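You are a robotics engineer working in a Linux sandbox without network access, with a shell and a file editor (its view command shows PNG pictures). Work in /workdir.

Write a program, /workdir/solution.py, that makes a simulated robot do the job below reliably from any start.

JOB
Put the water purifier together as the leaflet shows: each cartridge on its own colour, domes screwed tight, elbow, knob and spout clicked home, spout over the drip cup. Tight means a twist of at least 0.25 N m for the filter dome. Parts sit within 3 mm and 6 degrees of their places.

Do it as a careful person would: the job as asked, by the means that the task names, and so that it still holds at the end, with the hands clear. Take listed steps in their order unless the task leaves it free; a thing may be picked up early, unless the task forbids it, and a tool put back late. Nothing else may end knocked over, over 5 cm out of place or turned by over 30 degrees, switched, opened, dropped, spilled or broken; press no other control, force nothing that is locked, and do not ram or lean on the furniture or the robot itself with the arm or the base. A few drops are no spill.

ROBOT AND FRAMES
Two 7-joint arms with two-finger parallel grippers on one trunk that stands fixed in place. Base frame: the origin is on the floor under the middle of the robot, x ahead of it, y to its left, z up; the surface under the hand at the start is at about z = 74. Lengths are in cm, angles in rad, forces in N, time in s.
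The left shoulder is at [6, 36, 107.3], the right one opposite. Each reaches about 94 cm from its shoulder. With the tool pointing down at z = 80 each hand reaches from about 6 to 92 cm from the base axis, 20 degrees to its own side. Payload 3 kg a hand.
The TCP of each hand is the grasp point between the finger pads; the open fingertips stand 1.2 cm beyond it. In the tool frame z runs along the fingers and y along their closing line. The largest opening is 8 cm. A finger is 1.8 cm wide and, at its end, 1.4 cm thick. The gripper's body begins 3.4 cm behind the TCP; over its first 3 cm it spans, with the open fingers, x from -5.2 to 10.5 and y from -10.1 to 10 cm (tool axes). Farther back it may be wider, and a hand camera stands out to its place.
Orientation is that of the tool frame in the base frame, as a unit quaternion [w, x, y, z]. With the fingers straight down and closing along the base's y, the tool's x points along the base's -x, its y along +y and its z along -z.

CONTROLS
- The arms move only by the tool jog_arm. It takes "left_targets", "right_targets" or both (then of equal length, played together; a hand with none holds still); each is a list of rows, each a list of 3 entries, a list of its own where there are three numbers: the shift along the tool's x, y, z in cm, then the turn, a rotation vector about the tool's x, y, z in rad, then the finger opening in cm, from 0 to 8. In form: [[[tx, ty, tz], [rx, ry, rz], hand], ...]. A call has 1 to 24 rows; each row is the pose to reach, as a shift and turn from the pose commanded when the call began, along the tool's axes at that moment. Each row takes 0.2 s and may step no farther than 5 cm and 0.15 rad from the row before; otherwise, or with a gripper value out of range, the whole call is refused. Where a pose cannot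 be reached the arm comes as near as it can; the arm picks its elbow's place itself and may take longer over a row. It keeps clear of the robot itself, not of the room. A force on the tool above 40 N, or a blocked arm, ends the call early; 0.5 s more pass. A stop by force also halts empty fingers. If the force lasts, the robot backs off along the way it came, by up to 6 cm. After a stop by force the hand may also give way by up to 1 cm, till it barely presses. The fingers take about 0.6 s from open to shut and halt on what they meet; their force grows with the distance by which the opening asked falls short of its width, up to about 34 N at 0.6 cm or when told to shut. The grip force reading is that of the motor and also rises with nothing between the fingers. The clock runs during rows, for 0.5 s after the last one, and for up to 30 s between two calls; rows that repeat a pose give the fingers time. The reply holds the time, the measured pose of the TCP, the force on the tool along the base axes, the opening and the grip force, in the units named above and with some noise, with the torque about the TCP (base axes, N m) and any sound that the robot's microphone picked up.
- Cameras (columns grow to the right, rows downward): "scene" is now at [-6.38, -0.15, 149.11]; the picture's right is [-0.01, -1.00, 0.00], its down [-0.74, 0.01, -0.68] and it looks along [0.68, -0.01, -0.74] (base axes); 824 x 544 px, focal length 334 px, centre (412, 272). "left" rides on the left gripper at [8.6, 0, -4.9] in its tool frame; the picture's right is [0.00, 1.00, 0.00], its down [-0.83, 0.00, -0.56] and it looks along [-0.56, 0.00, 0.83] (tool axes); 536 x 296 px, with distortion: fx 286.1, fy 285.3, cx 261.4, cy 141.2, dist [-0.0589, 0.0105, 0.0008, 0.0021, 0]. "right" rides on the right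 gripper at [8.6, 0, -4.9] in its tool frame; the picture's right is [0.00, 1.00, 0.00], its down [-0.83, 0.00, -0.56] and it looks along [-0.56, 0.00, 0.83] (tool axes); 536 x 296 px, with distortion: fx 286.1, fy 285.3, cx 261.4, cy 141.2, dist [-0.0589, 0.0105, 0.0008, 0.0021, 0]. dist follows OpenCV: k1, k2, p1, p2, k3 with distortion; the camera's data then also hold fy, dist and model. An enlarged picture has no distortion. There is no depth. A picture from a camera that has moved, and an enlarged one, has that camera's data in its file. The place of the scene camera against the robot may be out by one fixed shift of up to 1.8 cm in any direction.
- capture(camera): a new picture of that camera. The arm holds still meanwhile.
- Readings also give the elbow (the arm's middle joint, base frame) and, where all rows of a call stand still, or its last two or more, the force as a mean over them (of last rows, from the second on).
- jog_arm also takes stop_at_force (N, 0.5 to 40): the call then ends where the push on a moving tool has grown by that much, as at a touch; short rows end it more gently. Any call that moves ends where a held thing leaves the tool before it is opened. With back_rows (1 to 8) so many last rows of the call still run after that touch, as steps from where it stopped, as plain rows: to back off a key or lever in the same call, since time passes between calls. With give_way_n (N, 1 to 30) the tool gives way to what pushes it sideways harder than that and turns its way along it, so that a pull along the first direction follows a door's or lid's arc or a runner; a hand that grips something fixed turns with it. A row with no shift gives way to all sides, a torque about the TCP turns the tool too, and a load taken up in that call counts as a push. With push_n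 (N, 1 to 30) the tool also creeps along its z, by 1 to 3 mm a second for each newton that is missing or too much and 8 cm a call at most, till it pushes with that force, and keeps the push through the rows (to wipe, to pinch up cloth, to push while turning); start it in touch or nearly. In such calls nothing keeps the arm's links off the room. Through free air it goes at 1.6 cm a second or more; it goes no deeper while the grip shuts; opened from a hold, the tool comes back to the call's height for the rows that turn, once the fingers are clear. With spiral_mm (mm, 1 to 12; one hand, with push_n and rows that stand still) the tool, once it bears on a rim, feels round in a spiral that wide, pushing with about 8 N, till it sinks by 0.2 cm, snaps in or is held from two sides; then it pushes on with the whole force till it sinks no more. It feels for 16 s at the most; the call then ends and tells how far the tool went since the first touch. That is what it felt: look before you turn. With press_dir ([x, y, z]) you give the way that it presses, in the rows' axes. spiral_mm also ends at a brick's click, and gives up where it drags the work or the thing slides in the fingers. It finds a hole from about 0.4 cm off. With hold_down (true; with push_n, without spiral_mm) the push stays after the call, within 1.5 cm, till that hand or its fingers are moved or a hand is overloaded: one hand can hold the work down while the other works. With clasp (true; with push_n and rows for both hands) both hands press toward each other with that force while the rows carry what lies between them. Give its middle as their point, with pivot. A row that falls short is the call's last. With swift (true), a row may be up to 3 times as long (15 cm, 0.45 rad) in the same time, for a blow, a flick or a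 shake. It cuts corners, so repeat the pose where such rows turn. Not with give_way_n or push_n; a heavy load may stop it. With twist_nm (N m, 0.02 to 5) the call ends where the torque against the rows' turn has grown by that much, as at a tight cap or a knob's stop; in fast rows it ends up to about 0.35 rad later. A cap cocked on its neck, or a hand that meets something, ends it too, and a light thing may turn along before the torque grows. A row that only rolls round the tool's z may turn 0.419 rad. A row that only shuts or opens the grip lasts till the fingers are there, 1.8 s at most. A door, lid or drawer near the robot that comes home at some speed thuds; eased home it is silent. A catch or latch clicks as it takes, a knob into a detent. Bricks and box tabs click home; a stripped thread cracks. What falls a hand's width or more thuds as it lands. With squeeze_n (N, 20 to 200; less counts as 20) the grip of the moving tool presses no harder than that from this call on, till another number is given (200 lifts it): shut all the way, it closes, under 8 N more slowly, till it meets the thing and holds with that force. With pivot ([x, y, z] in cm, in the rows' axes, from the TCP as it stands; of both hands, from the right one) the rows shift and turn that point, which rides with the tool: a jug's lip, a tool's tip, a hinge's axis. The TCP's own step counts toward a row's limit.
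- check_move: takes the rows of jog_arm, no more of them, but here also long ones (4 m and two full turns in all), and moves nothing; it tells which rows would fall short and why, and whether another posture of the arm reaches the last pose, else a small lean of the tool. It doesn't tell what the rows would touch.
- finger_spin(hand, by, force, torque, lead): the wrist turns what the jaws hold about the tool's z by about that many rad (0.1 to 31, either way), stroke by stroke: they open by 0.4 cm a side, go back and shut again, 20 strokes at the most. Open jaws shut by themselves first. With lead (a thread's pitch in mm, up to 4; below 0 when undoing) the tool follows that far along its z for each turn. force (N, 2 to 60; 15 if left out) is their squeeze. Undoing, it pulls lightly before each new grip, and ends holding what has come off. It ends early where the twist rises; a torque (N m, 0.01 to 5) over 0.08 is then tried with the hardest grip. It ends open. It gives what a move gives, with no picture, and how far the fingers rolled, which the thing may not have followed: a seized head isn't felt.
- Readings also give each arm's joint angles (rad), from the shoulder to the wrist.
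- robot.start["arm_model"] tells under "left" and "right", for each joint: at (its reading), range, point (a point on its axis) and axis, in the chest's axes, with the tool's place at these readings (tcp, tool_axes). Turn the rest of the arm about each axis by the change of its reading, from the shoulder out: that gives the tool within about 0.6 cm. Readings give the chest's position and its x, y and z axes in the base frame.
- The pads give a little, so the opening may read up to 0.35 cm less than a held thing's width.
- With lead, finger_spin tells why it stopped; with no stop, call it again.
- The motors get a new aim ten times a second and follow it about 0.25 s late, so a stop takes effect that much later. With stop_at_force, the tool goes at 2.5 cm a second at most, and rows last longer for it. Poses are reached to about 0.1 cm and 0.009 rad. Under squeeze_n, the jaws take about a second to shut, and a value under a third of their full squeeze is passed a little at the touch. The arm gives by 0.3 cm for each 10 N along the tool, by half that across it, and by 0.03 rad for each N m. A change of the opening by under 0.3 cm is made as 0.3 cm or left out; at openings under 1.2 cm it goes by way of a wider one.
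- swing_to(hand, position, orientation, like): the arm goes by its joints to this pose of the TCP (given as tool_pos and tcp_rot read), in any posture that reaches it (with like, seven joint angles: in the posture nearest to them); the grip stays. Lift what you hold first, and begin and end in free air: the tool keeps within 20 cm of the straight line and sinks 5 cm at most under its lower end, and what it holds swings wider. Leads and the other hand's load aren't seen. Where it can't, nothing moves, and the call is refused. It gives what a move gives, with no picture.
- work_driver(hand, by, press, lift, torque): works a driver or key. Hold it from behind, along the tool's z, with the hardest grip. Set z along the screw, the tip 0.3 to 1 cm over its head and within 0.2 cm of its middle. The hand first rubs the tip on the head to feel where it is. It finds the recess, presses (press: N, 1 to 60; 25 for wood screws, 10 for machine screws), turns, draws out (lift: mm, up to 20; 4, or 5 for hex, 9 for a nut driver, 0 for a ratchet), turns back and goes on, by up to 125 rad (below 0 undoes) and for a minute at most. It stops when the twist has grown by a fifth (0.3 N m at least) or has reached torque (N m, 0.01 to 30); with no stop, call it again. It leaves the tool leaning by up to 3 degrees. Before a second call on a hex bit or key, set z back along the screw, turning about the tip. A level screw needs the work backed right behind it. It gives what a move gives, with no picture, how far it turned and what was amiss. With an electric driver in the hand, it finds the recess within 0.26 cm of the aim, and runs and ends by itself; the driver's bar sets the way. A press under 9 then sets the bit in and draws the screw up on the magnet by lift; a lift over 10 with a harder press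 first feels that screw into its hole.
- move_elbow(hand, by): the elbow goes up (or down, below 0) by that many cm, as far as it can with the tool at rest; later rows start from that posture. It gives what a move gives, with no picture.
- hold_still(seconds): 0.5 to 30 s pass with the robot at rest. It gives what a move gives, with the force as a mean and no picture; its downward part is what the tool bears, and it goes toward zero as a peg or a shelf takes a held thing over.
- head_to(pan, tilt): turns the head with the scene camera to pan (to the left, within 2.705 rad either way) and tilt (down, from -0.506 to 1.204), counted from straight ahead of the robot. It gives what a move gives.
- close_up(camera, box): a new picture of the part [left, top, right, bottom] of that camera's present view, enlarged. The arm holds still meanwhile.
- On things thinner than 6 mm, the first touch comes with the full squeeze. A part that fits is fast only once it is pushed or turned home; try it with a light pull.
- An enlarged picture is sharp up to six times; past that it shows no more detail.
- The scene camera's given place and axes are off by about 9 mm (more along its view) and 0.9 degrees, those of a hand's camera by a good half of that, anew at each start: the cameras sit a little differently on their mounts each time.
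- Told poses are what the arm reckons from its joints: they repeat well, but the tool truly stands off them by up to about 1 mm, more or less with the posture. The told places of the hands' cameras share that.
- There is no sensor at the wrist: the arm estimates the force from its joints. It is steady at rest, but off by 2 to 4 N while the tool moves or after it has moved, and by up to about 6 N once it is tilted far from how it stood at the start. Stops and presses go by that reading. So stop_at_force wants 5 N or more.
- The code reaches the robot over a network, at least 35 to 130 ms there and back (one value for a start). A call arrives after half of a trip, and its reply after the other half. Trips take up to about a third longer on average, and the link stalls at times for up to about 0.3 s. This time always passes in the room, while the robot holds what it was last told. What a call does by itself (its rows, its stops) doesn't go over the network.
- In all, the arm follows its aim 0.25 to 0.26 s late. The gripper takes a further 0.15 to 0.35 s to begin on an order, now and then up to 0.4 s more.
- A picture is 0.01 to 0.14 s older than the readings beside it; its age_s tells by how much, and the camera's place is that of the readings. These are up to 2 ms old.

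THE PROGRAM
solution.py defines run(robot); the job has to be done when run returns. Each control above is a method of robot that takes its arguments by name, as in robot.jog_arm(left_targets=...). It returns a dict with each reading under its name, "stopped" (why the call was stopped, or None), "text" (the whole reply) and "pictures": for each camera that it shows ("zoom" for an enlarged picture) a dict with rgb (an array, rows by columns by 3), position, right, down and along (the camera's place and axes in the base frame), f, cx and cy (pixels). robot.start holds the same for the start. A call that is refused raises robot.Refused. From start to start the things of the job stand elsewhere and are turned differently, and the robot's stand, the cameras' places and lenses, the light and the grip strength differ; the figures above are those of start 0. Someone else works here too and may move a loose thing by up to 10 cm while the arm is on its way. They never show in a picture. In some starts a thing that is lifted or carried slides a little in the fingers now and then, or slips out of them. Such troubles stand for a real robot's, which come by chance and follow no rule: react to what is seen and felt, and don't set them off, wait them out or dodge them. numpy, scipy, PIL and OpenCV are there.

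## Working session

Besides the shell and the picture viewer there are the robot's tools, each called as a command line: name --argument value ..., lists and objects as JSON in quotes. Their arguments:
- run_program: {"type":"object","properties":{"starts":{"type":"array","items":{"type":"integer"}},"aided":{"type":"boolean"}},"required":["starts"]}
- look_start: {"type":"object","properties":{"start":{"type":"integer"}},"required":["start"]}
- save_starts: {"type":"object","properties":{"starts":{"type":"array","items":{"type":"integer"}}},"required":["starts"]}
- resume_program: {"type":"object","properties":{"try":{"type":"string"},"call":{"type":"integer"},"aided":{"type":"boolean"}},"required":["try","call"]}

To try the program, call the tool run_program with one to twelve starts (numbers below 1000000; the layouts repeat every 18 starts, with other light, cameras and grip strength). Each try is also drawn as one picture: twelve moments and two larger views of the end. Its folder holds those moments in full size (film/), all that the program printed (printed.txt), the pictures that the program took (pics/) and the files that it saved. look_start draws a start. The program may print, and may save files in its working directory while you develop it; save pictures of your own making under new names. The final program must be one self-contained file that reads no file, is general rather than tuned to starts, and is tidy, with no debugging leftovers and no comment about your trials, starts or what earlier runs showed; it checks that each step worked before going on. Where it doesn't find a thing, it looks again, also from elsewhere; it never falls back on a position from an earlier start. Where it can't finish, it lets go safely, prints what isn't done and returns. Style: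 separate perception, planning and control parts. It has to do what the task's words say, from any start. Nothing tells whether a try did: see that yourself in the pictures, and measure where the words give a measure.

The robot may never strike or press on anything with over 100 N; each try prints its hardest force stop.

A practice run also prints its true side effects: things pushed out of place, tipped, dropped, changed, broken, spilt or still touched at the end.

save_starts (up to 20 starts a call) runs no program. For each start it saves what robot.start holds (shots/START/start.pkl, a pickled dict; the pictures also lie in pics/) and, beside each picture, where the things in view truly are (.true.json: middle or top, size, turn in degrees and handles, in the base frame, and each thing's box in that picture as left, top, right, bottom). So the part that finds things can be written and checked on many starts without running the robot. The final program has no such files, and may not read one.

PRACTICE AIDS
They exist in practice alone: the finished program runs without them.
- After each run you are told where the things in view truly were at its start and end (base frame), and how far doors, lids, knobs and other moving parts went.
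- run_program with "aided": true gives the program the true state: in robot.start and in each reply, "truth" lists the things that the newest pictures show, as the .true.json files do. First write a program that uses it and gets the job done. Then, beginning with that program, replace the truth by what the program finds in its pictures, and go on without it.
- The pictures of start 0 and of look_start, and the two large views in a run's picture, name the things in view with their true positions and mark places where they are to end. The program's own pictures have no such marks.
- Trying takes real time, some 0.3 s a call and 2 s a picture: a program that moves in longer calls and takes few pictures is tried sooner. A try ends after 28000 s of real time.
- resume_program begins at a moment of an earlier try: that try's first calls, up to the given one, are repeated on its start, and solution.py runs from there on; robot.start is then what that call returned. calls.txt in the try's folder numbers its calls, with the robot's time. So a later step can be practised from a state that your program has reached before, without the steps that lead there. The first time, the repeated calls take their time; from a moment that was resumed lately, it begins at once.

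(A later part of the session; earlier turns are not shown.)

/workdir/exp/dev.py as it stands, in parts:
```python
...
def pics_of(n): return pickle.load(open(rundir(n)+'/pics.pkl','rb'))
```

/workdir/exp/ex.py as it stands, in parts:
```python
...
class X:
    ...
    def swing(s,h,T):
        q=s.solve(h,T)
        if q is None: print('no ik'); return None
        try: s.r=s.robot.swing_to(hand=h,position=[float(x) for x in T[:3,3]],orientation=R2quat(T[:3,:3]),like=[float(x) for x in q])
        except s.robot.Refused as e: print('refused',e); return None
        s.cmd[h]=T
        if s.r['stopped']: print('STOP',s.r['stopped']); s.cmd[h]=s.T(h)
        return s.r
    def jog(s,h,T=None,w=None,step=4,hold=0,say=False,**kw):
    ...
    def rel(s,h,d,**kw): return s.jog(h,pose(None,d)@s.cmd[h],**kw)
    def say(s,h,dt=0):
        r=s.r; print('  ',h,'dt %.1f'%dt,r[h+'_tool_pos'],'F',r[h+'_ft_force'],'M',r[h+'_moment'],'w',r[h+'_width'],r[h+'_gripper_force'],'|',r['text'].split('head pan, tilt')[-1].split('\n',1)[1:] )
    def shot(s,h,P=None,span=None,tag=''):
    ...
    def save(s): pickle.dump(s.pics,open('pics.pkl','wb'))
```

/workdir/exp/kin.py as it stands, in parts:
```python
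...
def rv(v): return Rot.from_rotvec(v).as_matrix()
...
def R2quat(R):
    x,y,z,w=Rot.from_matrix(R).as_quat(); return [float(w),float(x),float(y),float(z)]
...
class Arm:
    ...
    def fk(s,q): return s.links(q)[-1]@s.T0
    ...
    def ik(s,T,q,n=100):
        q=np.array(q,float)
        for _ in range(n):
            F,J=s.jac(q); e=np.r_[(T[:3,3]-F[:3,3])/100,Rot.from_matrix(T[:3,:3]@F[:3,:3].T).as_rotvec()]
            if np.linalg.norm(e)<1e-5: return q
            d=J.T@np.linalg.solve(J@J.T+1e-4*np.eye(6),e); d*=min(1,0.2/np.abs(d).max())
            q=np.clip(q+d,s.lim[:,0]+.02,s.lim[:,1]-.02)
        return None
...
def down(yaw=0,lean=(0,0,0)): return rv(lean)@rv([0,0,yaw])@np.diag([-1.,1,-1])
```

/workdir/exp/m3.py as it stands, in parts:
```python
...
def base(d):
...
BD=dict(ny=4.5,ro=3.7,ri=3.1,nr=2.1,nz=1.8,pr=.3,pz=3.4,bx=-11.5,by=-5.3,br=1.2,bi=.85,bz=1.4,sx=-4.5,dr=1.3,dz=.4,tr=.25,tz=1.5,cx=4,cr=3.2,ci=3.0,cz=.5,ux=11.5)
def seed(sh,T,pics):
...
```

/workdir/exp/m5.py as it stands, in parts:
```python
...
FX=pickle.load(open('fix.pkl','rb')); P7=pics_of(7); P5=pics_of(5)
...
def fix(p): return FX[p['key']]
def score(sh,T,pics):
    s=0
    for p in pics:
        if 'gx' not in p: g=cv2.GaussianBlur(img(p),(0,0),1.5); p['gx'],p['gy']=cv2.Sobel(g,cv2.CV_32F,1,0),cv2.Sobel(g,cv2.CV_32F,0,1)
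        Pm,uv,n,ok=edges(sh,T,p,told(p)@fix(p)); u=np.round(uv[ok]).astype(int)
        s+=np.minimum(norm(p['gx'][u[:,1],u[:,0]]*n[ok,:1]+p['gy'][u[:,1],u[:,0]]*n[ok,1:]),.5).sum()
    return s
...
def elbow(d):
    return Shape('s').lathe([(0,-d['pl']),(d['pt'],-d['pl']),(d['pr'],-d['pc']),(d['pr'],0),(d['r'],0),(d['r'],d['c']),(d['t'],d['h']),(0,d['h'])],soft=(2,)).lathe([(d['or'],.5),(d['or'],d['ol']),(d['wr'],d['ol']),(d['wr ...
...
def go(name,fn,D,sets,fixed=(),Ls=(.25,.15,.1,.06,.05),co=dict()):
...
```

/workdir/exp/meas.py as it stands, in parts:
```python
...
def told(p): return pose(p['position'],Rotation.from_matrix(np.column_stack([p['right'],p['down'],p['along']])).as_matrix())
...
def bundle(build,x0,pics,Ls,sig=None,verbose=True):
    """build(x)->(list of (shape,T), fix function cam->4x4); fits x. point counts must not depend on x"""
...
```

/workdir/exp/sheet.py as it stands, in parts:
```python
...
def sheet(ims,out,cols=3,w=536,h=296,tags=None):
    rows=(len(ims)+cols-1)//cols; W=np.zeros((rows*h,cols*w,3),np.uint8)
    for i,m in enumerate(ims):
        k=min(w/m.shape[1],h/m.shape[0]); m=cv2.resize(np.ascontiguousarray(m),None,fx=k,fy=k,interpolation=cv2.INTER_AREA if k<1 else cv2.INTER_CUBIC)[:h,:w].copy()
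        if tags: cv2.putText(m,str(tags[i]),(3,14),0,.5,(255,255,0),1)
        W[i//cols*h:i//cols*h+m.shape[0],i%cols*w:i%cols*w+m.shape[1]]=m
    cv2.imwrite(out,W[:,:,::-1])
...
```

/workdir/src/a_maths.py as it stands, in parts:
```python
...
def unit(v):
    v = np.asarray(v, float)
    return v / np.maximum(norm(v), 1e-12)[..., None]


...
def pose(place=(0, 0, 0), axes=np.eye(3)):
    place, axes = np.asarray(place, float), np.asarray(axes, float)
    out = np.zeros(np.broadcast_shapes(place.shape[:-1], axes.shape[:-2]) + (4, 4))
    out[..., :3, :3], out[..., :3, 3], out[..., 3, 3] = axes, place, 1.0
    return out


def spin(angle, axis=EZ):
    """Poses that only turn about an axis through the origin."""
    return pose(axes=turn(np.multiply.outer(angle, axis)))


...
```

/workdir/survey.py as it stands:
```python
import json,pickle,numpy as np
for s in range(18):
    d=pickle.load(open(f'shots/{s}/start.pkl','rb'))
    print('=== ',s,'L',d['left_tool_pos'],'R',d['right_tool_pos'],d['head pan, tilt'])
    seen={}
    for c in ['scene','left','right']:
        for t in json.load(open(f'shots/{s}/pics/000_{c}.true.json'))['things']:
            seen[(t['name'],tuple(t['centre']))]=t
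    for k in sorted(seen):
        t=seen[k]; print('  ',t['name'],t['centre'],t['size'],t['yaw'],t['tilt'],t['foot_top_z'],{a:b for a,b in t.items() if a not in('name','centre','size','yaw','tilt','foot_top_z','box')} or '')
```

```bash
cd /workdir && python3 survey.py 2>/dev/null | head -5; python3 - <<'E'
import json,glob
for n in (2,):
    seen={}
    for f in glob.glob(f'shots/{n}/pics/*.true.json'):
        for t in json.load(open(f)) if isinstance(json.load(open(f)),list) else json.load(open(f)).get('things',[]):
            seen[json.dumps({k:v for k,v in t.items() if 'box' not in k})]=1
    for s in seen: print(s)
E
ls runs/008_start2; cat runs/005_start2/*.txt | grep -i -E "knob|spout" | head
```

```text
===  0 L [54.38, 19.79, 104.83] R [61.38, -31.78, 104.95] [-0.016, 0.827]
   carbon cartridge [72.1, 24.7, 78.2] [3.8, 3.6, 8.5] 114.0 0 [74.0, 82.5] 
   cartridge stopper [55.1, -41.7, 75.9] [3.0, 3.0, 2.7] -144.0 0 [74.6, 77.2] 
   cartridge stopper [60.4, -24.0, 75.2] [3.0, 3.0, 2.7] 4.0 43 [73.1, 77.4] 
   cartridge stopper [76.6, -33.1, 75.3] [3.0, 3.0, 2.7] 139.0 0 [74.0, 76.7] 
{"name": "purifier base", "centre": [67.0, -18.6, 77.1], "size": [30.0, 19.0, 6.2], "yaw": -94.0, "tilt": 0, "foot_top_z": [74.0, 80.2]}
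{"name": "sealing ring", "centre": [51.6, -3.9, 75.7], "size": [5.6, 5.5, 0.5], "yaw": -97.0, "tilt": 0, "foot_top_z": [75.5, 76.0]}
{"name": "sediment cartridge", "centre": [53.0, 14.5, 78.2], "size": [3.8, 3.6, 8.5], "yaw": -60.0, "tilt": 0, "foot_top_z": [74.0, 82.5]}
{"name": "cartridge stopper", "centre": [43.1, -4.1, 75.3], "size": [3.0, 3.0, 2.7], "yaw": 176.0, "tilt": 0, "foot_top_z": [74.0, 76.7]}
{"name": "sealing ring", "centre": [50.8, -11.4, 75.7], "size": [5.6, 5.5, 0.5], "yaw": -97.0, "tilt": 0, "foot_top_z": [75.5, 76.0]}
{"name": "carbon cartridge", "centre": [55.4, 6.6, 78.2], "size": [3.8, 3.6, 8.5], "yaw": -165.0, "tilt": 0, "foot_top_z": [74.0, 82.5]}
{"name": "cartridge stopper", "centre": [40.9, -41.4, 75.3], "size": [3.0, 3.0, 2.7], "yaw": -132.0, "tilt": 0, "foot_top_z": [74.0, 76.7]}
{"name": "sealing ring", "centre": [49.9, -18.8, 75.7], "size": [5.6, 5.5, 0.5], "yaw": -97.0, "tilt": 0, "foot_top_z": [75.5, 76.0]}
{"name": "mineral cartridge", "centre": [67.2, 14.5, 78.2], "size": [3.8, 3.6, 8.5], "yaw": -165.0, "tilt": 0, "foot_top_z": [74.0, 82.5]}
{"name": "cartridge stopper", "centre": [54.2, -25.7, 75.3], "size": [3.0, 3.0, 2.7], "yaw": -98.0, "tilt": 0, "foot_top_z": [74.0, 76.7]}
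{"name": "drip cup", "centre": [61.2, -53.1, 74.9], "size": [5.4, 5.4, 1.8], "yaw": 4.0, "tilt": 0, "foot_top_z": [74.0, 75.8]}
{"name": "drip grid", "centre": [38.5, -50.4, 75.1], "size": [5.4, 5.4, 2.2], "yaw": -1.0, "tilt": 0, "foot_top_z": [74.0, 76.1]}
{"name": "filter dome", "centre": [47.2, -52.4, 76.7], "size": [5.6, 5.5, 12.4], "yaw": -125.0, "tilt": 91, "foot_top_z": [73.9, 79.5]}
{"name": "filter dome", "centre": [65.2, -43.5, 76.7], "size": [5.6, 5.5, 12.4], "yaw": -118.0, "tilt": 91, "foot_top_z": [73.9, 79.5]}
{"name": "filter dome", "centre": [78.6, -44.4, 76.7], "size": [5.6, 5.5, 12.4], "yaw": -165.0, "tilt": 91, "foot_top_z": [73.9, 79.5]}
{"name": "hose elbow", "centre": [43.4, 6.3, 75.0], "size": [3.8, 2.1, 4.5], "yaw": -107.0, "tilt": 90, "foot_top_z": [73.7, 76.2]}
calls.txt
film
film.png
pics
pics.pkl
printed.txt
solution.py
```

```bash
cd /workdir && cat exp/m5.py exp/m7.py exp/meas.py exp/sheet.py exp/dev.py; cat exp/m3.py | head -40
```

```text
from m3 import *
FX=pickle.load(open('fix.pkl','rb')); P7=pics_of(7); P5=pics_of(5)
for p in P7: p['key']=(7,p['cam'])
for p in P5: p['key']=(5,p['cam'])
FX[(5,'left')]=np.eye(4)
def fix(p): return FX[p['key']]
def score(sh,T,pics):
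    s=0
    for p in pics:
        if 'gx' not in p: g=cv2.GaussianBlur(img(p),(0,0),1.5); p['gx'],p['gy']=cv2.Sobel(g,cv2.CV_32F,1,0),cv2.Sobel(g,cv2.CV_32F,0,1)
        Pm,uv,n,ok=edges(sh,T,p,told(p)@fix(p)); u=np.round(uv[ok]).astype(int)
        s+=np.minimum(norm(p['gx'][u[:,1],u[:,0]]*n[ok,:1]+p['gy'][u[:,1],u[:,0]]*n[ok,1:]),.5).sum()
    return s
def coarse(sh,T,pics,n=500,sx=.3,sa=.15,tilt=0):
    rng=np.random.default_rng(0); best=score(sh,T,pics)
    for k in range(n):
        f=rng.choice([1,.4,.15]); T2=nudged(T,rng.normal(size=6)*[sx,sx,tilt,tilt,tilt,sa]*f); s=score(sh,T2,pics)
        if s>best: best,T=s,T2
    return T
def stopper(d): return Shape('s').lathe([(0,-d['pl']),(d['pt'],-d['pl']),(d['pr'],-d['pc']),(d['pr'],0),(d['r'],0),(d['r'],d['h']),(d['nr'],d['h']),(d['nr'],d['nc']),(d['nt'],d['nh']),(0,d['nh'])])
def cart(d): return Shape('s').lathe([(d['hr'],0),(d['r'],0),(d['r'],d['h']-.1),(d['rt'],d['h']),(d['ch'],d['h']),(d['hr'],d['h']-d['cd']),(d['hr'],0)],soft=(0,2,6))
def dome(d): return Shape('s').lathe([(d['ir'],d['ch']),(d['ir'],0),(d['cr'],0),(d['cr'],d['ch']),(d['ir'],d['ch'])],soft=(4,)).lathe([(d['tr'],d['ch']),(d['tr'],d['kz'])],soft=(0,1),opaque=False).lathe([(0,d['kz']),(d['kr'],d['kz']),(d['kr'],d['kc']),(d['kt'],d['h']),(0,d['h'])])
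def cup(d): return Shape('s').lathe([(0,0),(d['br'],0),(d['r'],d['c']),(d['r'],d['h']),(d['ir'],d['h']),(d['ir'],d['f']),(0,d['f'])])
def grid(d): return Shape('s').lathe([(0,0),(2.3,0),(2.3,d['a']),(d['r'],d['a']),(d['r'],d['b']),(d['kr'],d['b']),(d['kr'],d['h']-.15),(d['kt'],d['h']),(0,d['h'])],soft=(1,2,5,6))
def knob(d): return Shape('s').lathe([(0,0),(d['r'],0),(d['r'],d['c']),(d['t'],d['h']),(0,d['h'])])
def ring(d):
    a=np.radians(np.arange(9)*45+d['a']); return Shape('s').lathe([(d['R']+d['r']*np.cos(t),.25+d['r']*np.sin(t)) for t in a],soft=(8,))
def elbow(d):
    return Shape('s').lathe([(0,-d['pl']),(d['pt'],-d['pl']),(d['pr'],-d['pc']),(d['pr'],0),(d['r'],0),(d['r'],d['c']),(d['t'],d['h']),(0,d['h'])],soft=(2,)).lathe([(d['or'],.5),(d['or'],d['ol']),(d['wr'],d['ol']),(d['wr'],d['wl']),(0,d['wl'])],frame=frame_along(EX,(0,0,d['oz'])),soft=(0,))
def spath(d):
    pts=[(0,0,d['hh'])]; a=np.radians([0,30,60,90])
    pts+=[(d['R1']*(1-np.cos(t)),0,d['H']-d['R1']+d['R1']*np.sin(t)) for t in a]
    pts+=[(d['L']-d['R2']+d['R2']*np.sin(t),0,d['H']-d['R2']+d['R2']*np.cos(t)) for t in a[[0,3]].tolist()[:1]+[np.pi/4,np.pi/2]]
    return np.array(pts+[(d['L'],0,d['E'])])
def spout(d):
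    s=Shape('s').lathe([(0,-d['pl']),(.38,-d['pl']),(d['pr'],-.9),(d['pr'],0),(d['fr'],0),(d['fr'],d['fh']),(d['hr'],d['fh']),(d['hr'],d['hh']-.2),(d['ht'],d['hh']),(0,d['hh'])],soft=(2,3,6))
    p=spath(d)
    for i,(a,b) in enumerate(zip(p,p[1:])): s.lathe([(d['tr'],0),(d['tr'],norm(b-a))],frame=frame_along(b-a,a),soft=(0,1) if i<len(p)-2 else (0,))
    return s
def lie(x,y,z,yaw,tilt,off=0,roll=0): return pose((x,y,z))@spin(np.radians(yaw))@spin(np.radians(tilt),EY)@spin(np.radians(roll))@pose((0,0,-off))
def go(name,fn,D,sets,fixed=(),Ls=(.25,.15,.1,.06,.05),co=dict()):
    names=list(D); Ts=[coarse(fn(D),T,pics,**co) for T,pics,dof in sets]; allp=[]
    for i,(T,pics,dof) in enumerate(sets): allp+=[dict(p,set=i) for p in pics]
    n=len(sets)*6
    def build(x):
        s=fn(dict(zip(names,x[n:]))); return (lambda p:[(s,nudged(Ts[p['set']],x[p['set']*6:p['set']*6+6]))]),fix
    sig=np.concatenate([np.maximum(np.array(dof,float),1e-4) for _,_,dof in sets]+[[1e-4 if k in fixed else .1 for k in names]])
    x,sd=bundle(build,np.r_[np.zeros(n),list(D.values())],allp,Ls,sig,verbose=False)
    print(name,{k:round(v,2) for k,v in zip(names,x[n:].tolist())})
    it,_=build(x)
    for i in range(len(sets)): T=it(dict(set=i))[0][1]; print('     at',T[:3,3],'z',T[:3,2],'x',T[:3,0])
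    return [overlay(p,it(p),told(p)@fix(p)) for p in allp]
UP=[.3,.3,.02,0,0,0]; FREE=[.3,.3,.3,.1,.1,.1]
if __name__=='__main__':
    o=[]
    o+=go('stopper',stopper,dict(pl=1.1,pt=.36,pr=.57,pc=.8,r=1.5,h=.4,nr=.68,nc=1.45,nt=.55,nh=1.6),[(lie(43.1,-4.1,75.1,0,0),P5[43:45],UP),(lie(38.8,-19,75.2,-170,127,.25),P7[18:22],FREE)],co=dict(tilt=0.0,sa=.4))[1:4]
    o+=go('dome',dome,dict(ir=2.35,ch=1.8,cr=2.75,tr=2.6,kz=10,kr=2.75,kc=12.,kt=2.4,h=12.4),[(lie(63.7,-24.1,74,0,0),P7[22:24],UP),(lie(73,-25.9,76.7,-81,91,6.2),P7[24:25],[.3,.3,.03,.01,.01,.1]),(lie(65.2,-43.5,76.7,152,91,6.2),P5[49:51],[.3,.3,.03,.01,.01,.1])])[1:4]
    o+=go('cup',cup,dict(br=2.55,r=2.7,c=.15,h=1.8,ir=2.4,f=.3),[(lie(61.2,-53.1,74,0,0),P5[51:53],UP)])[1:]
    o+=go('grid',grid,dict(a=.5,r=2.7,b=.8,kr=.6,kt=.48,h=2.2),[(lie(38.5,-50.4,74,0,0),P5[53:55],UP)])[1:]
    o+=go('knob',knob,dict(r=1.45,c=1.7,t=1.2,h=2.),[(lie(43.6,-30.3,74,0,0),P5[47:49],UP)],co=dict(sx=2,n=2000))[1:]
    o+=go('ring',ring,dict(a=0.,R=2.55,r=.25),[(lie(50.8,-11.4,75.5,0,0),P5[45:47],UP)],fixed=('a',))[1:]
    o+=go('cart',cart,dict(hr=.6,r=1.8,h=8.5,rt=1.72,ch=.82,cd=.25),[(lie(45.7,18.8,74,0,0),P7[41:45],UP)])[1:2]
    o+=go('elbow',elbow,{'pl':1.2,'pt':.38,'pr':.57,'pc':.9,'r':1.05,'c':3.,'t':.8,'h':3.3,'or':.78,'ol':2.45,'wr':.7,'wl':2.8,'oz':2.2},[(pose((32.8,14.2,75.05))@spin(np.radians(-34))@spin(np.pi/2,EY)@spin(-np.pi/2)@pose((-.87,0,-1.05)),P7[45:48],FREE)],co=dict(sa=.3))[:1]
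    sheet(o,'/workdir/pics/s.png',3,660,365)
from m5 import *
o=go('knob',knob,dict(r=1.45,c=1.7,t=1.2,h=2.),[(lie(43.9,-25.8,74.6,0,0),P5[47:49],UP)],co=dict(sx=.5,n=1000))[1:]
z=unit(np.array([41.755,27.99,74.5])-[52.013,27.08,76.05]); x=unit(np.array([1.,7.5,0])); x=unit(x-z*(x@z))
T=pose((52.15,27.07,76.08),np.column_stack([x,np.cross(z,x),z]))
o+=go('spout',spout,dict(pl=1.2,pr=.59,fr=2.1,fh=.3,hr=1.1,hh=2.5,ht=.9,tr=.5,R1=2.,H=10.55,L=7.5,R2=1.2,E=8.2),[(T,P7[41:45],FREE)],co=dict(sx=.1,sa=.02,tilt=0.02))[:3]
sheet(o,'/workdir/pics/s.png',2,660,365)
"""measuring tools: bundle fit of dimensions"""
from dev import *
from scipy.optimize import least_squares
from scipy.ndimage import map_coordinates
def told(p): return pose(p['position'],Rotation.from_matrix(np.column_stack([p['right'],p['down'],p['along']])).as_matrix())
OFF=[-0.5]
def proj(p,C,P):
    x=apply(inverse(C),P); return x[:,:2]/x[:,2:]*p['f']+[p['cx']+OFF[0],p['cy']+OFF[0]]
def six(v): return pose(v[:3],turn(v[3:]))
def img(p):
    if 'im' not in p: p['im']=cv2.GaussianBlur(p['rgb'].astype(np.float32)/float(np.mean(p['rgb'])+20),(0,0),.8)
    return p['im']
def search(p,uv,n,L):
    t=np.arange(-L-1,L+1.01,.5); tg=n[:,::-1]*[1,-1]; prof=0
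    for k in(-2,-1,0,1,2):
        g=(uv[:,None]+t[None,:,None]*n[:,None]+k*tg[:,None]).astype(np.float32)
        prof=prof+cv2.remap(img(p),g[...,0],g[...,1],cv2.INTER_LINEAR,borderMode=cv2.BORDER_REPLICATE)/5
    g=norm(prof[:,2:]-prof[:,:-2]); t=t[1:-1]
    pk=(g[:,1:-1]>=g[:,2:])&(g[:,1:-1]>g[:,:-2]); sc=np.where(pk,np.sqrt(g[:,1:-1])*np.exp(-.5*(t[1:-1]/(L*.7))**2),0)
    j=sc.argmax(1)+1; i=np.arange(len(j)); a,b,c=g[i,j-1],g[i,j],g[i,j+1]
    return t[j]+.5*np.clip(.5*(a-c)/(a-2*b+c-1e-9),-1,1),np.where(sc.max(1)>0,b,0)
def edges(sh,T,p,C):
    eye=apply(inverse(T),C[:3,3]); P,tg=sh.outline(eye); W=apply(T,P); uv=proj(p,C,W); d=unit(proj(p,C,apply(T,P+.01*tg))-uv)
    h,w=p['rgb'].shape[:2]; ok=(uv>4).all(1)&(uv<[w-4,h-4]).all(1)&~sh.hides(P,eye)
    return P,uv,d[:,::-1]*[1,-1],ok
def overlay(p,items,C,k=2,flip=False):
    m=cv2.resize(p['rgb'],None,fx=k,fy=k,interpolation=cv2.INTER_CUBIC)
    m=np.clip(m.astype(float)*170/np.percentile(m,97),0,255).astype(np.uint8)
    for sh,T in items:
        P,uv,n,ok=edges(sh,T,p,C)
        for u in uv[ok]: cv2.circle(m,tuple(np.round(((u+.5)*k-.5)*4).astype(int)),4,(0,255,0),-1,cv2.LINE_AA,2)
    return m
def bundle(build,x0,pics,Ls,sig=None,verbose=True):
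    """build(x)->(list of (shape,T), fix function cam->4x4); fits x. point counts must not depend on x"""
    x=np.array(x0,float); sig=np.ones(len(x))*1. if sig is None else np.array(sig,float)
    def allpts(x):
        items,fix=build(x); out=[]
        for p in pics:
            C=told(p)@fix(p)
            for sh,T in items(p):
                P,_=sh.outline(apply(inverse(T),C[:3,3])); out.append(proj(p,C,apply(T,P)))
        return out
    for L in Ls:
        items,fix=build(x); obs=[]
        for p in pics:
            C=told(p)@fix(p)
            for sh,T in items(p):
                P,uv,n,ok=edges(sh,T,p,C); s=p['f']/norm(T[:3,3]-C[:3,3])
                if ok.sum()==0: obs.append((ok,uv[ok],n[ok],np.zeros(0),s)); continue
                t,g=search(p,uv[ok],n[ok],max(2,int(L*s))); obs.append((ok,uv[ok]+t[:,None]*n[ok],n[ok],ramp(g,.025,.12),s))
        def res(x):
            return np.concatenate([np.sum((u[ok]-q)*n,1)/s if len(u)==len(ok) else np.zeros(ok.sum()) for u,(ok,q,n,w,s) in zip(allpts(x),obs)])
        w0=np.concatenate([o[3] for o in obs]); r=res(x); J=np.array([(res(x+1e-4*e)-r)/1e-4 for e in np.eye(len(x))]).T
        J[np.abs(J)>500]=0; d=np.zeros(len(x))
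        for k in range(8):
            e=r+J@d; w=w0/(1+(e/max(L*(.6 if k<3 else .25),.012))**2)**2/.03**2
            H=J.T@(J*w[:,None])+np.diag(1/sig**2); d=-np.linalg.solve(H,J.T@(w*r)+(x-x0)/sig**2)
        x=x+d
    if verbose: print('n',len(r),'med|e|',np.median(np.abs(e[w0>.5])))
    return x,np.sqrt(np.diag(np.linalg.inv(H)))
Shape.round_count=staticmethod(lambda r:48); Shape.limb_count=staticmethod(lambda l:8)
import sys,pickle,glob,cv2,numpy as np
def sheet(ims,out,cols=3,w=536,h=296,tags=None):
    rows=(len(ims)+cols-1)//cols; W=np.zeros((rows*h,cols*w,3),np.uint8)
    for i,m in enumerate(ims):
        k=min(w/m.shape[1],h/m.shape[0]); m=cv2.resize(np.ascontiguousarray(m),None,fx=k,fy=k,interpolation=cv2.INTER_AREA if k<1 else cv2.INTER_CUBIC)[:h,:w].copy()
        if tags: cv2.putText(m,str(tags[i]),(3,14),0,.5,(255,255,0),1)
        W[i//cols*h:i//cols*h+m.shape[0],i%cols*w:i%cols*w+m.shape[1]]=m
    cv2.imwrite(out,W[:,:,::-1])
if __name__=='__main__':
    d=sorted(glob.glob(f'/workdir/runs/{sys.argv[1]}*'))[-1]; P=pickle.load(open(d+'/pics.pkl','rb'))
    idx=eval(sys.argv[2]) if len(sys.argv)>2 else range(len(P)); idx=[i for i in idx if i<len(P)]
    sheet([P[i]['rgb'] for i in idx],'/workdir/pics/s.png',tags=[f"{i} {P[i]['tag']}" for i in idx],cols=int(sys.argv[3]) if len(sys.argv)>3 else 3); print(len(P))
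"""loads src/*.py into one namespace"""
import glob,pickle,os,sys,time
for _f in sorted(glob.glob('/workdir/src/*.py')):
    exec(compile(open(_f).read(),_f,'exec'),globals())
np.set_printoptions(precision=3,suppress=True,linewidth=170)
sys.path.insert(0,'/workdir/exp')
from sheet import sheet
def rundir(n): return sorted(glob.glob(f'/workdir/runs/{int(n):03d}_*'))[-1]
def pics_of(n): return pickle.load(open(rundir(n)+'/pics.pkl','rb'))
from meas import *
DZ=2.8
def base(d):
    s=Shape('b')
    for k in(-1,0,1):
        F=pose((k*10,d['ny'],DZ)); s.circle(d['ro'],0.02,F).circle(d['ri'],0.02,F).lathe([(2.27,0),(2.27,d['nz']-.2),(d['nr'],d['nz']),(0,d['nz'])],frame=F,soft=(0,1))
        s.lathe([(.55,d['nz']),(.55,3),(d['pr'],d['pz']),(0,d['pz'])],frame=F,soft=(0,1))
    s.lathe([(d['br'],0),(d['br'],d['bz']),(d['bi'],d['bz']),(.62,d['bz']-.3),(.62,0)],frame=pose((d['bx'],d['by'],DZ)),soft=(3,4))
    s.lathe([(d['br'],0),(d['br'],d['bz']),(d['bi'],d['bz']),(.62,d['bz']-.3),(.62,0)],frame=pose((d['ux'],d['by'],DZ)),soft=(0,3,4))
    s.lathe([(d['dr'],0),(d['dr'],d['dz']),(.4,d['dz']),(.4,1.3),(d['tr'],d['tz']),(0,d['tz'])],frame=pose((d['sx'],d['by'],DZ)),soft=(2,3))
    s.lathe([(d['cr'],0),(d['cr'],d['cz']),(d['ci'],d['cz']),(2.8,0)],frame=pose((d['cx'],d['by'],DZ)),soft=(0,3))
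    return s
BD=dict(ny=4.5,ro=3.7,ri=3.1,nr=2.1,nz=1.8,pr=.3,pz=3.4,bx=-11.5,by=-5.3,br=1.2,bi=.85,bz=1.4,sx=-4.5,dr=1.3,dz=.4,tr=.25,tz=1.5,cx=4,cr=3.2,ci=3.0,cz=.5,ux=11.5)
def seed(sh,T,pics):
    "coarse camera fix by shifting in each picture"
    rows=[];rhs=[]
    for p in pics:
        C=told(p); Pm,uv,n,ok=edges(sh,T,p,C); g=img(p); gx,gy=cv2.Sobel(g,cv2.CV_32F,1,0),cv2.Sobel(g,cv2.CV_32F,0,1)
        best=(0,)
        for du in range(-26,27,2):
            for dv in range(-26,27,2):
                u=np.clip(np.round(uv[ok]+[du,dv]).astype(int),0,[g.shape[1]-1,g.shape[0]-1])
                s=np.minimum(norm(gx[u[:,1],u[:,0]]*n[ok,:1]+gy[u[:,1],u[:,0]]*n[ok,1:]),.8).sum()
                if s>best[0]: best=(s,du,dv)
        W=T[None,:3,3]+[0,0,3]; rows.append(np.array([(proj(p,C@six(e*1e-4),W)-proj(p,C,W))[0]/1e-4 for e in np.eye(6)]).T); rhs+=best[1:]
    A=np.vstack(rows+[np.diag([3,3,3,200,200,200])]); return np.linalg.lstsq(A,np.r_[rhs,np.zeros(6)],rcond=None)[0]
if __name__=='__main__':
  P=pics_of(7); P5=pics_of(5); out={}
  for key,pics,b in (((7,'right'),[p for p in P if p['tag']=='cal' and p['cam']=='right'],[59.7,-3.1,-75]),((7,'left'),[p for p in P if p['tag']=='cal' and p['cam']=='left'],[59.7,-3.1,-75]),((5,'right'),P5[11:43],[67,-18.6,-94.2])):
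    T0=pose((b[0],b[1],74))@spin(np.radians(b[2])); f0=seed(base(BD),T0,pics[::1 if key[0]==7 else 8])
    sh=base(BD)
    def build(x): return (lambda p:[(sh,pose(x[:3])@T0@spin(x[3]))]),(lambda p:six(x[4:10]))
    x,sd=bundle(build,np.r_[0,0,0,0,f0],pics,[.4,.3,.25,.15,.1,.06],[.3,.3,.3,.02,.5,.5,.5,.02,.02,.02]); print(key,len(pics),x)
    out[key]=six(x[4:10]); T1=pose(x[:3])@T0@spin(x[3])
    if key[0]==7:
      for p in pics:
        y,_=bundle(lambda y:((lambda p:[(sh,nudged(T1,y))]),(lambda p:out[key])),np.zeros(6),[p],[.1,.06],verbose=False); print('   ',y[:3],np.degrees(y[3:]))
    names=list(BD)
    y,_=bundle(lambda y:((lambda p,s=base(dict(zip(names,y[6:]))):[(s,nudged(T1,y[:6]))]),(lambda p:out[key])),np.r_[np.zeros(6),list(BD.values())],pics,[.1,.06,.05],[1]*6+[.001]+[.1]*(len(BD)-1)); print({k:round(v,3) for k,v in zip(names,y[6:].tolist())})
  pickle.dump(out,open('fix.pkl','wb'))
```

```bash
cd /workdir/exp && python3 m7.py; python3 - <<'E'
from dev import *
P=pics_of(5); print([(i,p['tag'],p['cam']) for i,p in enumerate(P)][43:])
sheet([P[i]['rgb'] for i in range(55,len(P))],'/workdir/pics/s.png',4,450,250,tags=list(range(55,len(P))))
E
```

```text
knob {'r': 1.46, 'c': 1.75, 't': 1.17, 'h': 1.95}
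     at [ 43.999 -25.397  74.599] z [-0. -0.  1.] x [0.999 0.044 0.   ]
spout {'pl': 1.18, 'pr': 0.54, 'fr': 2.08, 'fh': 0.32, 'hr': 1.15, 'hh': 2.43, 'ht': 0.93, 'tr': 0.45, 'R1': 1.95, 'H': 10.5, 'L': 7.53, 'R2': 1.24, 'E': 8.15}
     at [52.07  26.864 76.116] z [-0.981  0.109 -0.161] x [ 0.118  0.992 -0.048]
[(43, 'stopper', 'right'), (44, 'stopper', 'right'), (45, 'ring', 'right'), (46, 'ring', 'right'), (47, 'knob', 'right'), (48, 'knob', 'right'), (49, 'dome', 'right'), (50, 'dome', 'right'), (51, 'cup', 'right'), (52, 'cup', 'right'), (53, 'grid', 'right'), (54, 'grid', 'right'), (55, 'elbow', 'left'), (56, 'elbow', 'left'), (57, 'elbow', 'left'), (58, 'white', 'left'), (59, 'white', 'left'), (60, 'white', 'left'), (61, 'black', 'left'), (62, 'black', 'left'), (63, 'black', 'left'), (64, 'spout', 'left'), (65, 'spout', 'left')]
```

View /workdir/pics/s.png

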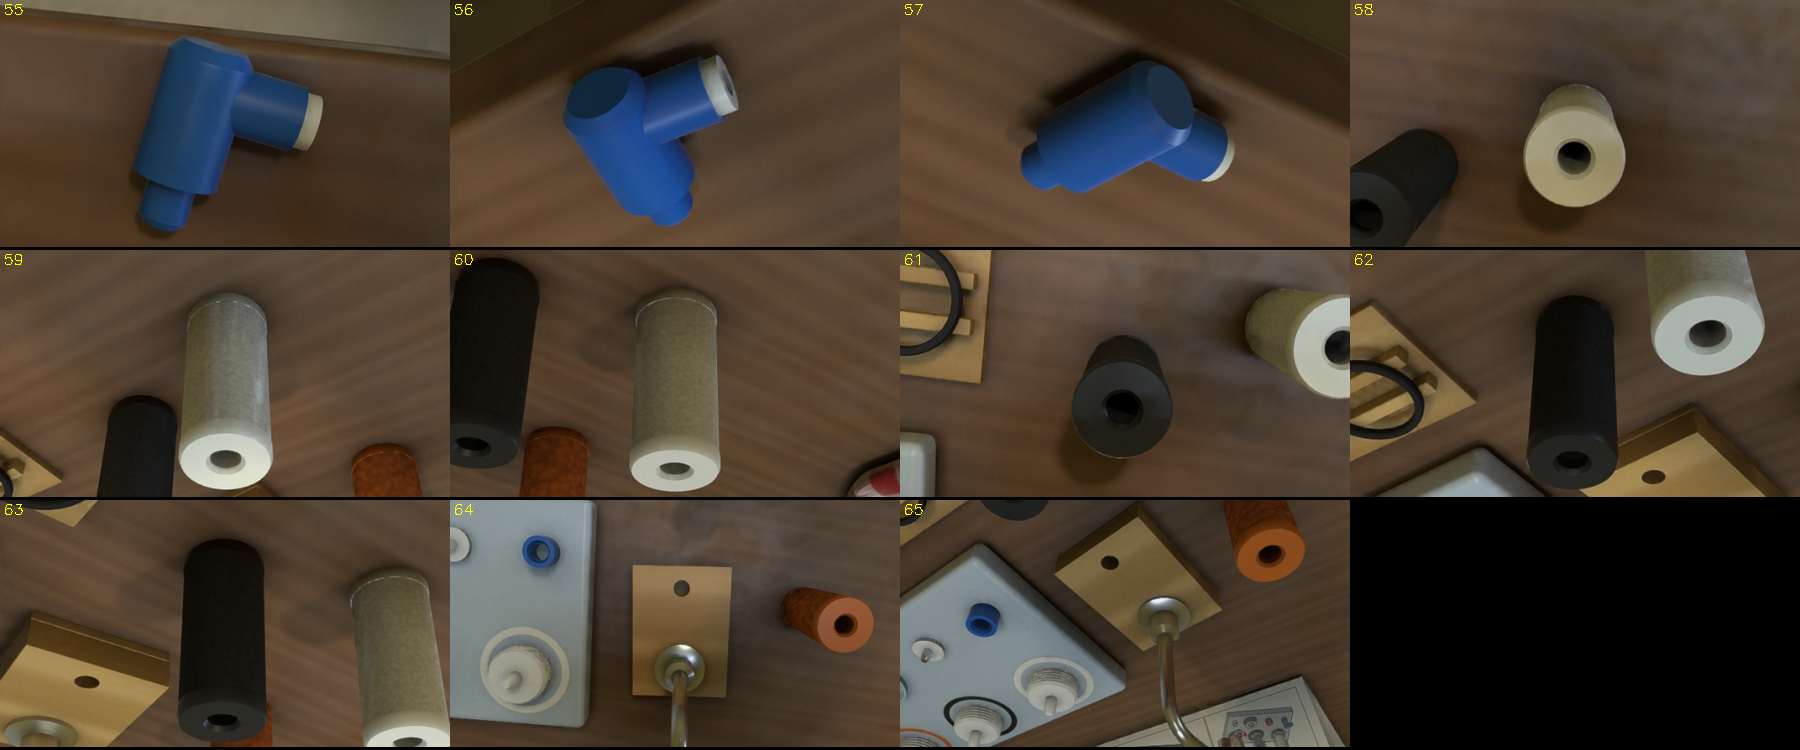

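```bash
cd /workdir/exp && cat > m8.py <<'E'
from m5 import *
T0=pose((67.035,-18.614,74))@spin(np.radians(-94.1)); sh=base(BD); pics=P5[64:66]
f0=seed(sh,T0,pics)
x,sd=bundle(lambda x:((lambda p:[(sh,T0)]),(lambda p:six(x))),f0,pics,[.4,.3,.25,.15,.1,.06],[.5,.5,.5,.02,.02,.02]); print(x)
FX[(5,'left')]=six(x)
ED={'pl':1.2,'pt':.45,'pr':.59,'pc':.9,'r':1.05,'c':3.03,'t':.8,'h':3.3,'or':.8,'ol':2.4,'wr':.67,'wl':2.8,'oz':2.2}
best=None
for yaw in range(0,360,15):
  for s in (1,-1):
    T=pose((43.4,6.3,75.03))@spin(np.radians(yaw))@spin(np.pi/2,EY)@spin(s*np.pi/2)@pose((-.87,0,-1.05)); sc=score(elbow(ED),T,P5[55:58])
    if best is None or sc>best[0]: best=(sc,T)
o=go('elbow',elbow,ED,[(best[1],P5[55:58],FREE)],fixed=list(ED),co=dict(sa=.1))
SD=dict(pl=1.2,pr=.55,fr=2.1,fh=.32,hr=1.15,hh=2.43,ht=.93,tr=.45,R1=1.95,H=10.5,L=7.5,R2=1.24,E=8.15)
p=P5[64]; C=told(p)@fix(p); u=np.array([(680-450)/450*536,(668-500)/250*294]); d=C[:3,:3]@np.r_[(u-[p['cx'],p['cy']])/p['f'],1]; P=C[:3,3]+d*(76.4-C[2,3])/d[2]; print(P)
o+=go('spout',spout,SD,[(pose((P[0],P[1],76.2)),P5[64:66],[.3,.3,.1,.02,.02,.1])],fixed=list(SD),co=dict(sa=.1))
sheet(o,'/workdir/pics/s.png',3,536,296)
E
python3 m8.py
```

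```text
n 1096 med|e| 0.019870272565298264
[ 0.396 -0.73   0.785 -0.005 -0.009 -0.009]
elbow {'pl': 1.2, 'pt': 0.45, 'pr': 0.59, 'pc': 0.9, 'r': 1.05, 'c': 3.03, 't': 0.8, 'h': 3.3, 'or': 0.8, 'ol': 2.4, 'wr': 0.67, 'wl': 2.8, 'oz': 2.2}
     at [44.071  5.216 74.999] z [-0.959  0.284 -0.003] x [ 0.283  0.954 -0.1  ]
[71.775  3.871 76.4  ]
spout {'pl': 1.2, 'pr': 0.55, 'fr': 2.1, 'fh': 0.32, 'hr': 1.15, 'hh': 2.43, 'ht': 0.93, 'tr': 0.45, 'R1': 1.95, 'H': 10.5, 'L': 7.5, 'R2': 1.24, 'E': 8.15}
     at [72.054  3.859 76.146] z [-0.004  0.001  1.   ] x [ 1.    -0.011  0.004]
```

```bash
cd /workdir && cat >> exp/ex.py <<'E'
    def near(s,h,Ts):
        "the pose of the list with the nearest posture"
        best=None; rng=np.random.default_rng(0)
        for T in Ts:
            for k in range(4):
                q=s.A[h].ik(T,np.clip(s.q(h)+(k>0)*rng.normal(size=7)*[.3,.3,.3,.2,.8,.4,2],*s.A[h].lim.T),40)
                if q is None: continue
                c=np.sum((q-s.q(h))**2*[2,2,2,1,.5,.5,.1])+np.sum(np.maximum(0,.3-np.minimum(q-s.A[h].lim[:,0],s.A[h].lim[:,1]-q)))*10
                if best is None or c<best[0]: best=(c,q,T)
        return best[1:]
    def path(s,h,q1,step=.7):
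        q0=s.q(h); n=int(np.abs(q1-q0).max()/step)+1; c=s.r['clock']
        for i in range(n):
            q=q0+(q1-q0)*(i+1)/n; T=s.A[h].fk(q)
            try: s.r=s.robot.swing_to(hand=h,position=[float(x) for x in T[:3,3]],orientation=R2quat(T[:3,:3]),like=[float(x) for x in q])
            except s.robot.Refused as e: print('refused',i,n,e); continue
            s.cmd[h]=T
            if s.r['stopped']: print('STOP',s.r['stopped']); s.cmd[h]=s.T(h); return
        print('   path',n,'dt %.1f'%(s.r['clock']-c),'dq',np.abs(s.q(h)-q1).max().round(3),s.q(h))
    def go(s,h,Ts):
        q,T=s.near(h,Ts); s.path(h,q); s.jog(h,T); return T
E
cat > solution.py <<'E'
import sys; sys.path.insert(0,'/workdir/exp')
from ex import *
B=pose(rv([0,0,np.radians(-94.1)]),[67.035,-18.614,74])
def b(x,y,z): return (B@[x,y,z,1])[:3]
YB=np.radians(-4.1)
def up(d): return pose(None,[0,0,d])
def run(robot):
    x=X(robot); h='right'
    def probe(n,d=.1,lim=25):
        for i in range(n):
            r=x.rel(h,[0,0,-d],hold=1); x.say(h)
            if abs(r[h+'_ft_force'][2])>lim or r['stopped']: break
    def own(tag): 
        r=robot.close_up(camera=h,box=[110,130,410,296]); p=r['pictures']['zoom']; p.update(cam=h,tag=tag,tool={k:x.T(k) for k in x.A},width={k:x.r[k+'_width'] for k in x.A}); x.pics.append(p)
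    def sc(P,tag,span=12): x.shot('scene',P,span,tag)
    def spin(**kw):
        c=x.r['clock']; x.r=robot.finger_spin(hand=h,**kw); x.cmd[h]=x.T(h); x.w[h]=min(8,x.r[h+'_width']); print(kw); x.say(h,x.r['clock']-c); print('     ',x.r['stopped'],x.q(h),x.r['text'][:300].split('\n')[0])
    x.swing('left',pose(down(),[35,45,112])); x.shot('scene'); x.pics.pop()
    print('RING')
    x.swing(h,pose(down(np.radians(-97)+np.pi),[50.69,-11.335,88])); x.jog(h,w=6.6,hold=2)
    for z,w in ((75.9,5.2),(75.9,4.7),(75.9,4.0)):
        x.rel(h,[0,0,z-x.cmd[h][2,3]],say=True); x.jog(h,w=w,hold=4,say=True); own('ring %.1f'%w)
        x.rel(h,[0,0,2],say=True,step=1); own('ring up')
        if x.r[h+'_gripper_force']>.6: break
        x.jog(h,w=6.6,hold=3)
    x.rel(h,[0,0,8]);x.jog(h,pose(down(YB),b(0,4.5,11.5)),say=True); own('ring over')
    x.jog(h,pose(down(YB),b(0,4.5,5.3)),say=True); probe(4,.3); own('ring low')
    x.jog(h,w=6.6,hold=4,say=True); x.rel(h,[0,0,4]); own('ring placed'); x.rel(h,[0,0,8])
    print('CART')
    x.jog(h,pose(down(),[55.4,6.6,90]),w=6); x.rel(h,[0,0,81.3-90]); x.jog(h,w=0,hold=5,squeeze_n=20); x.rel(h,[0,0,12])
    x.jog(h,pose(down(YB),b(0,4.5,6.2+7.3+1.5))); x.rel(h,[0,0,-3.1],step=1); x.jog(h,w=5,hold=4,say=True); x.rel(h,[0,0,12])
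    print('DOME')
    a=unit([-0.88,0.475,0]); P=np.array([70.587,-46.405,76.75])+10.8*a
    z=unit(-a-[0,0,1]); xx=unit(-a+[0,0,1]); G=pose(np.column_stack([xx,np.cross(z,xx),z]),P)
    x.jog(h,w=7.5); x.go(h,[up(18)@G]); x.jog(h,G@up(-7)); x.jog(h,G,step=2); x.jog(h,w=0,hold=5,say=True,squeeze_n=200); x.rel(h,[0,0,26],say=True)
    T=x.go(h,[pose(down(y)@rv([0,-np.pi/4,0]),[64,-42,74+10.8+15]) for y in np.arange(0,6.28,.3)]); print(T); own('dome turned'); sc([64,-42,92],'turned',30)
    x.rel(h,[0,0,-14.5]); probe(10,.15,6); x.jog(h,w=7.5,hold=4,say=True); x.jog(h,x.cmd[h]@up(-7)); x.rel(h,[0,0,8]); sc([64,-42,80],'stood',20)
    x.go(h,[pose(down(),[64,-42,95])]); x.rel(h,[0,0,74+11.0-95]); own('top open'); x.jog(h,w=0,hold=5,say=True); own('top'); x.rel(h,[0,0,17]); 
    x.jog(h,pose(down(YB),b(0,4.5,11+17))); x.rel(h,[0,0,-11.7],say=True); probe(12,.15,8); sc(b(0,4.5,5),'on neck',8); x.save()
    spin(by=3.,force=20,torque=.4,lead=3); sc(b(0,4.5,5),'spin',8)
    for k in range(3):
        spin(by=12.,force=20,torque=.4,lead=3); sc(b(0,4.5,5),'spin',8)
    x.save()
E
```

```text
(no output)
```

run_program --starts '[2]' --aided true

```text
start 2: the program ran to its end; ended at 202 s after 85 calls; force stops 0; side effects: none; picture: runs/009_start2/film.png
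truly, at the start (base frame, cm): purifier base middle [67.0, -18.6, 77.1], turned -94.0 degrees; sealing ring middle [51.6, -3.9, 75.7], turned -97.0 degrees; sediment cartridge middle [53.0, 14.5, 78.2], turned -60.0 degrees; cartridge stopper middle [43.1, -4.1, 75.3], turned 176.0 degrees; sealing ring middle [50.8, -11.4, 75.7], turned -97.0 degrees; carbon cartridge middle [55.4, 6.6, 78.2], turned -165.0 degrees; cartridge stopper middle [40.9, -41.4, 75.3], turned -132.0 degrees; sealing ring middle [49.9, -18.8, 75.7], turned -97.0 degrees; mineral cartridge middle [67.2, 14.5, 78.2], turned -165.0 degrees; cartridge stopper middle [54.2, -25.7, 75.3], turned -98.0 degrees; drip cup middle [61.2, -53.1, 74.9], turned 4.0 degrees; drip grid middle [38.5, -50.4, 75.1], turned -1.0 degrees; filter dome middle [47.2, -52.4, 76.7], turned -125.0 degrees; filter dome middle [65.2, -43.5, 76.7], turned -118.0 degrees; filter dome middle [78.6, -44.4, 76.7], turned -165.0 degrees; hose elbow middle [43.4, 6.3, 75.0], turned -107.0 degrees
truly, at the end (base frame, cm): purifier base middle [67.0, -18.6, 77.1], turned -94.0 degrees; sealing ring middle [51.6, -3.9, 75.7], turned -97.0 degrees; sediment cartridge middle [53.0, 14.5, 78.2], turned -60.0 degrees; cartridge stopper middle [43.1, -4.1, 75.3], turned 176.0 degrees; sealing ring middle [50.9, -11.4, 75.7], turned -97.0 degrees; carbon cartridge middle [71.6, -19.0, 82.8], turned -169.0 degrees; cartridge stopper middle [40.9, -41.4, 75.3], turned -132.0 degrees; sealing ring middle [49.9, -18.8, 75.7], turned -97.0 degrees; mineral cartridge middle [67.2, 14.5, 78.2], turned -165.0 degrees; cartridge stopper middle [54.2, -25.7, 75.3], turned -98.0 degrees; drip cup middle [61.2, -53.1, 74.9], turned 4.0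 degrees; drip grid middle [38.5, -50.4, 75.1], turned -1.0 degrees; filter dome middle [47.2, -52.4, 76.7], turned -125.0 degrees; filter dome middle [71.6, -19.0, 83.5], turned 90.0 degrees; filter dome middle [78.6, -44.4, 76.7], turned -165.0 degrees; hose elbow middle [43.4, 6.3, 75.0], turned -107.0 degrees
right dt 0.0 [71.52, -18.94, 89.92] F [0.0, -2.4, -0.7] M [0.28, 0.24, 0.11] w 5.32 33.5 | ['hardest press of base, trunk or arm so far: 51 N\nstops so far: 3']
   right dt 0.0 [71.52, -18.95, 89.79] F [0.2, -2.5, -0.7] M [0.32, 0.32, 0.1] w 5.32 33.1 | ['hardest press of base, trunk or arm so far: 51 N\nstops so far: 3']
   right dt 0.0 [71.53, -18.95, 89.79] F [0.5, -2.5, 2.5] M [0.3, 0.34, 0.1] w 5.32 33.0 | ['hardest press of base, trunk or arm so far: 51 N\nstops so far: 3']
   right dt 0.0 [71.56, -18.94, 89.78] F [-0.1, -2.6, 6.0] M [0.26, 0.46, 0.09] w 5.32 32.8 | ['hardest press of base, trunk or arm so far: 51 N\nstops so far: 3']
   right dt 0.0 [71.61, -18.9, 89.77] F [-0.1, -3.3, 7.9] M [0.27, 0.36, 0.14] w 5.29 31.7 | ['hardest press of base, trunk or arm so far: 51 N\nstops so far: 3']
   right dt 0.0 [71.61, -18.86, 89.77] F [0.5, -3.3, 11.2] M [0.16, 0.36, 0.13] w 5.29 32.0 | ['hardest press of base, trunk or arm so far: 51 N\nstops so far: 3']
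{'by': 3.0, 'force': 20, 'torque': 0.4, 'lead': 3}
   right dt 16.7 [71.6, -18.94, 88.99] F [-0.2, -1.1, -0.3] M [0.23, 0.02, -0.06] w 6.75 0.0 | ['hardest press of base, trunk or arm so far: 51 N\nstops so far: 3\nfingers rolled: 3.002\nstrokes: 3']
      None [ 0.414  0.609 -0.182  1.684  0.127  0.864  1.159] clock: 113.3
{'by': 12.0, 'force': 20, 'torque': 0.4, 'lead': 3}
   right dt 50.4 [71.58, -18.94, 88.41] F [-1.4, -1.2, 1.1] M [0.27, 0.05, 0.17] w 6.66 0.0 | ['hardest press of base, trunk or arm so far: 51 N\nstops so far: 3\nfingers rolled: 12.008\nstrokes: 5']
      None [ 0.302  0.614 -0.054  1.679  0.026  0.864  0.667] clock: 163.7
{'by': 12.0, 'force': 20, 'torque': 0.4, 'lead': 3}
   right dt 26.4 [71.61, -18.96, 88.27] F [-0.3, -3.1, 0.2] M [0.13, -0.04, -0.04] w 6.7 0.1 | ['hardest press of base, trunk or arm so far: 51 N\nstops so far: 3\nfingers rolled: 3.718\nstrokes: 3\nstopped: the twist at the wrist rose to the torque asked for']
      the twist at the wrist rose to the torque asked for [ 0.271  0.618 -0.019  1.674  0.017  0.864  0.541] clock: 190.1
{'by': 12.0, 'force': 20, 'torque': 0.4, 'lead': 3}
   right dt 12.1 [71.65, -18.98, 88.31] F [-1.0, -1.9, -1.5] M [0.05, -0.08, 0.06] w 6.66 0.0 | ['hardest press of base, trunk or arm so far: 51 N\nstops so far: 3\nfingers rolled: 0.0\nstrokes: 2\nstopped: the twist at the wrist rose to the torque asked for']
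      the twist at the wrist rose to the torque asked for [ 0.271  0.618 -0.021  1.676  0.024  0.862  0.553] clock: 202.2
```

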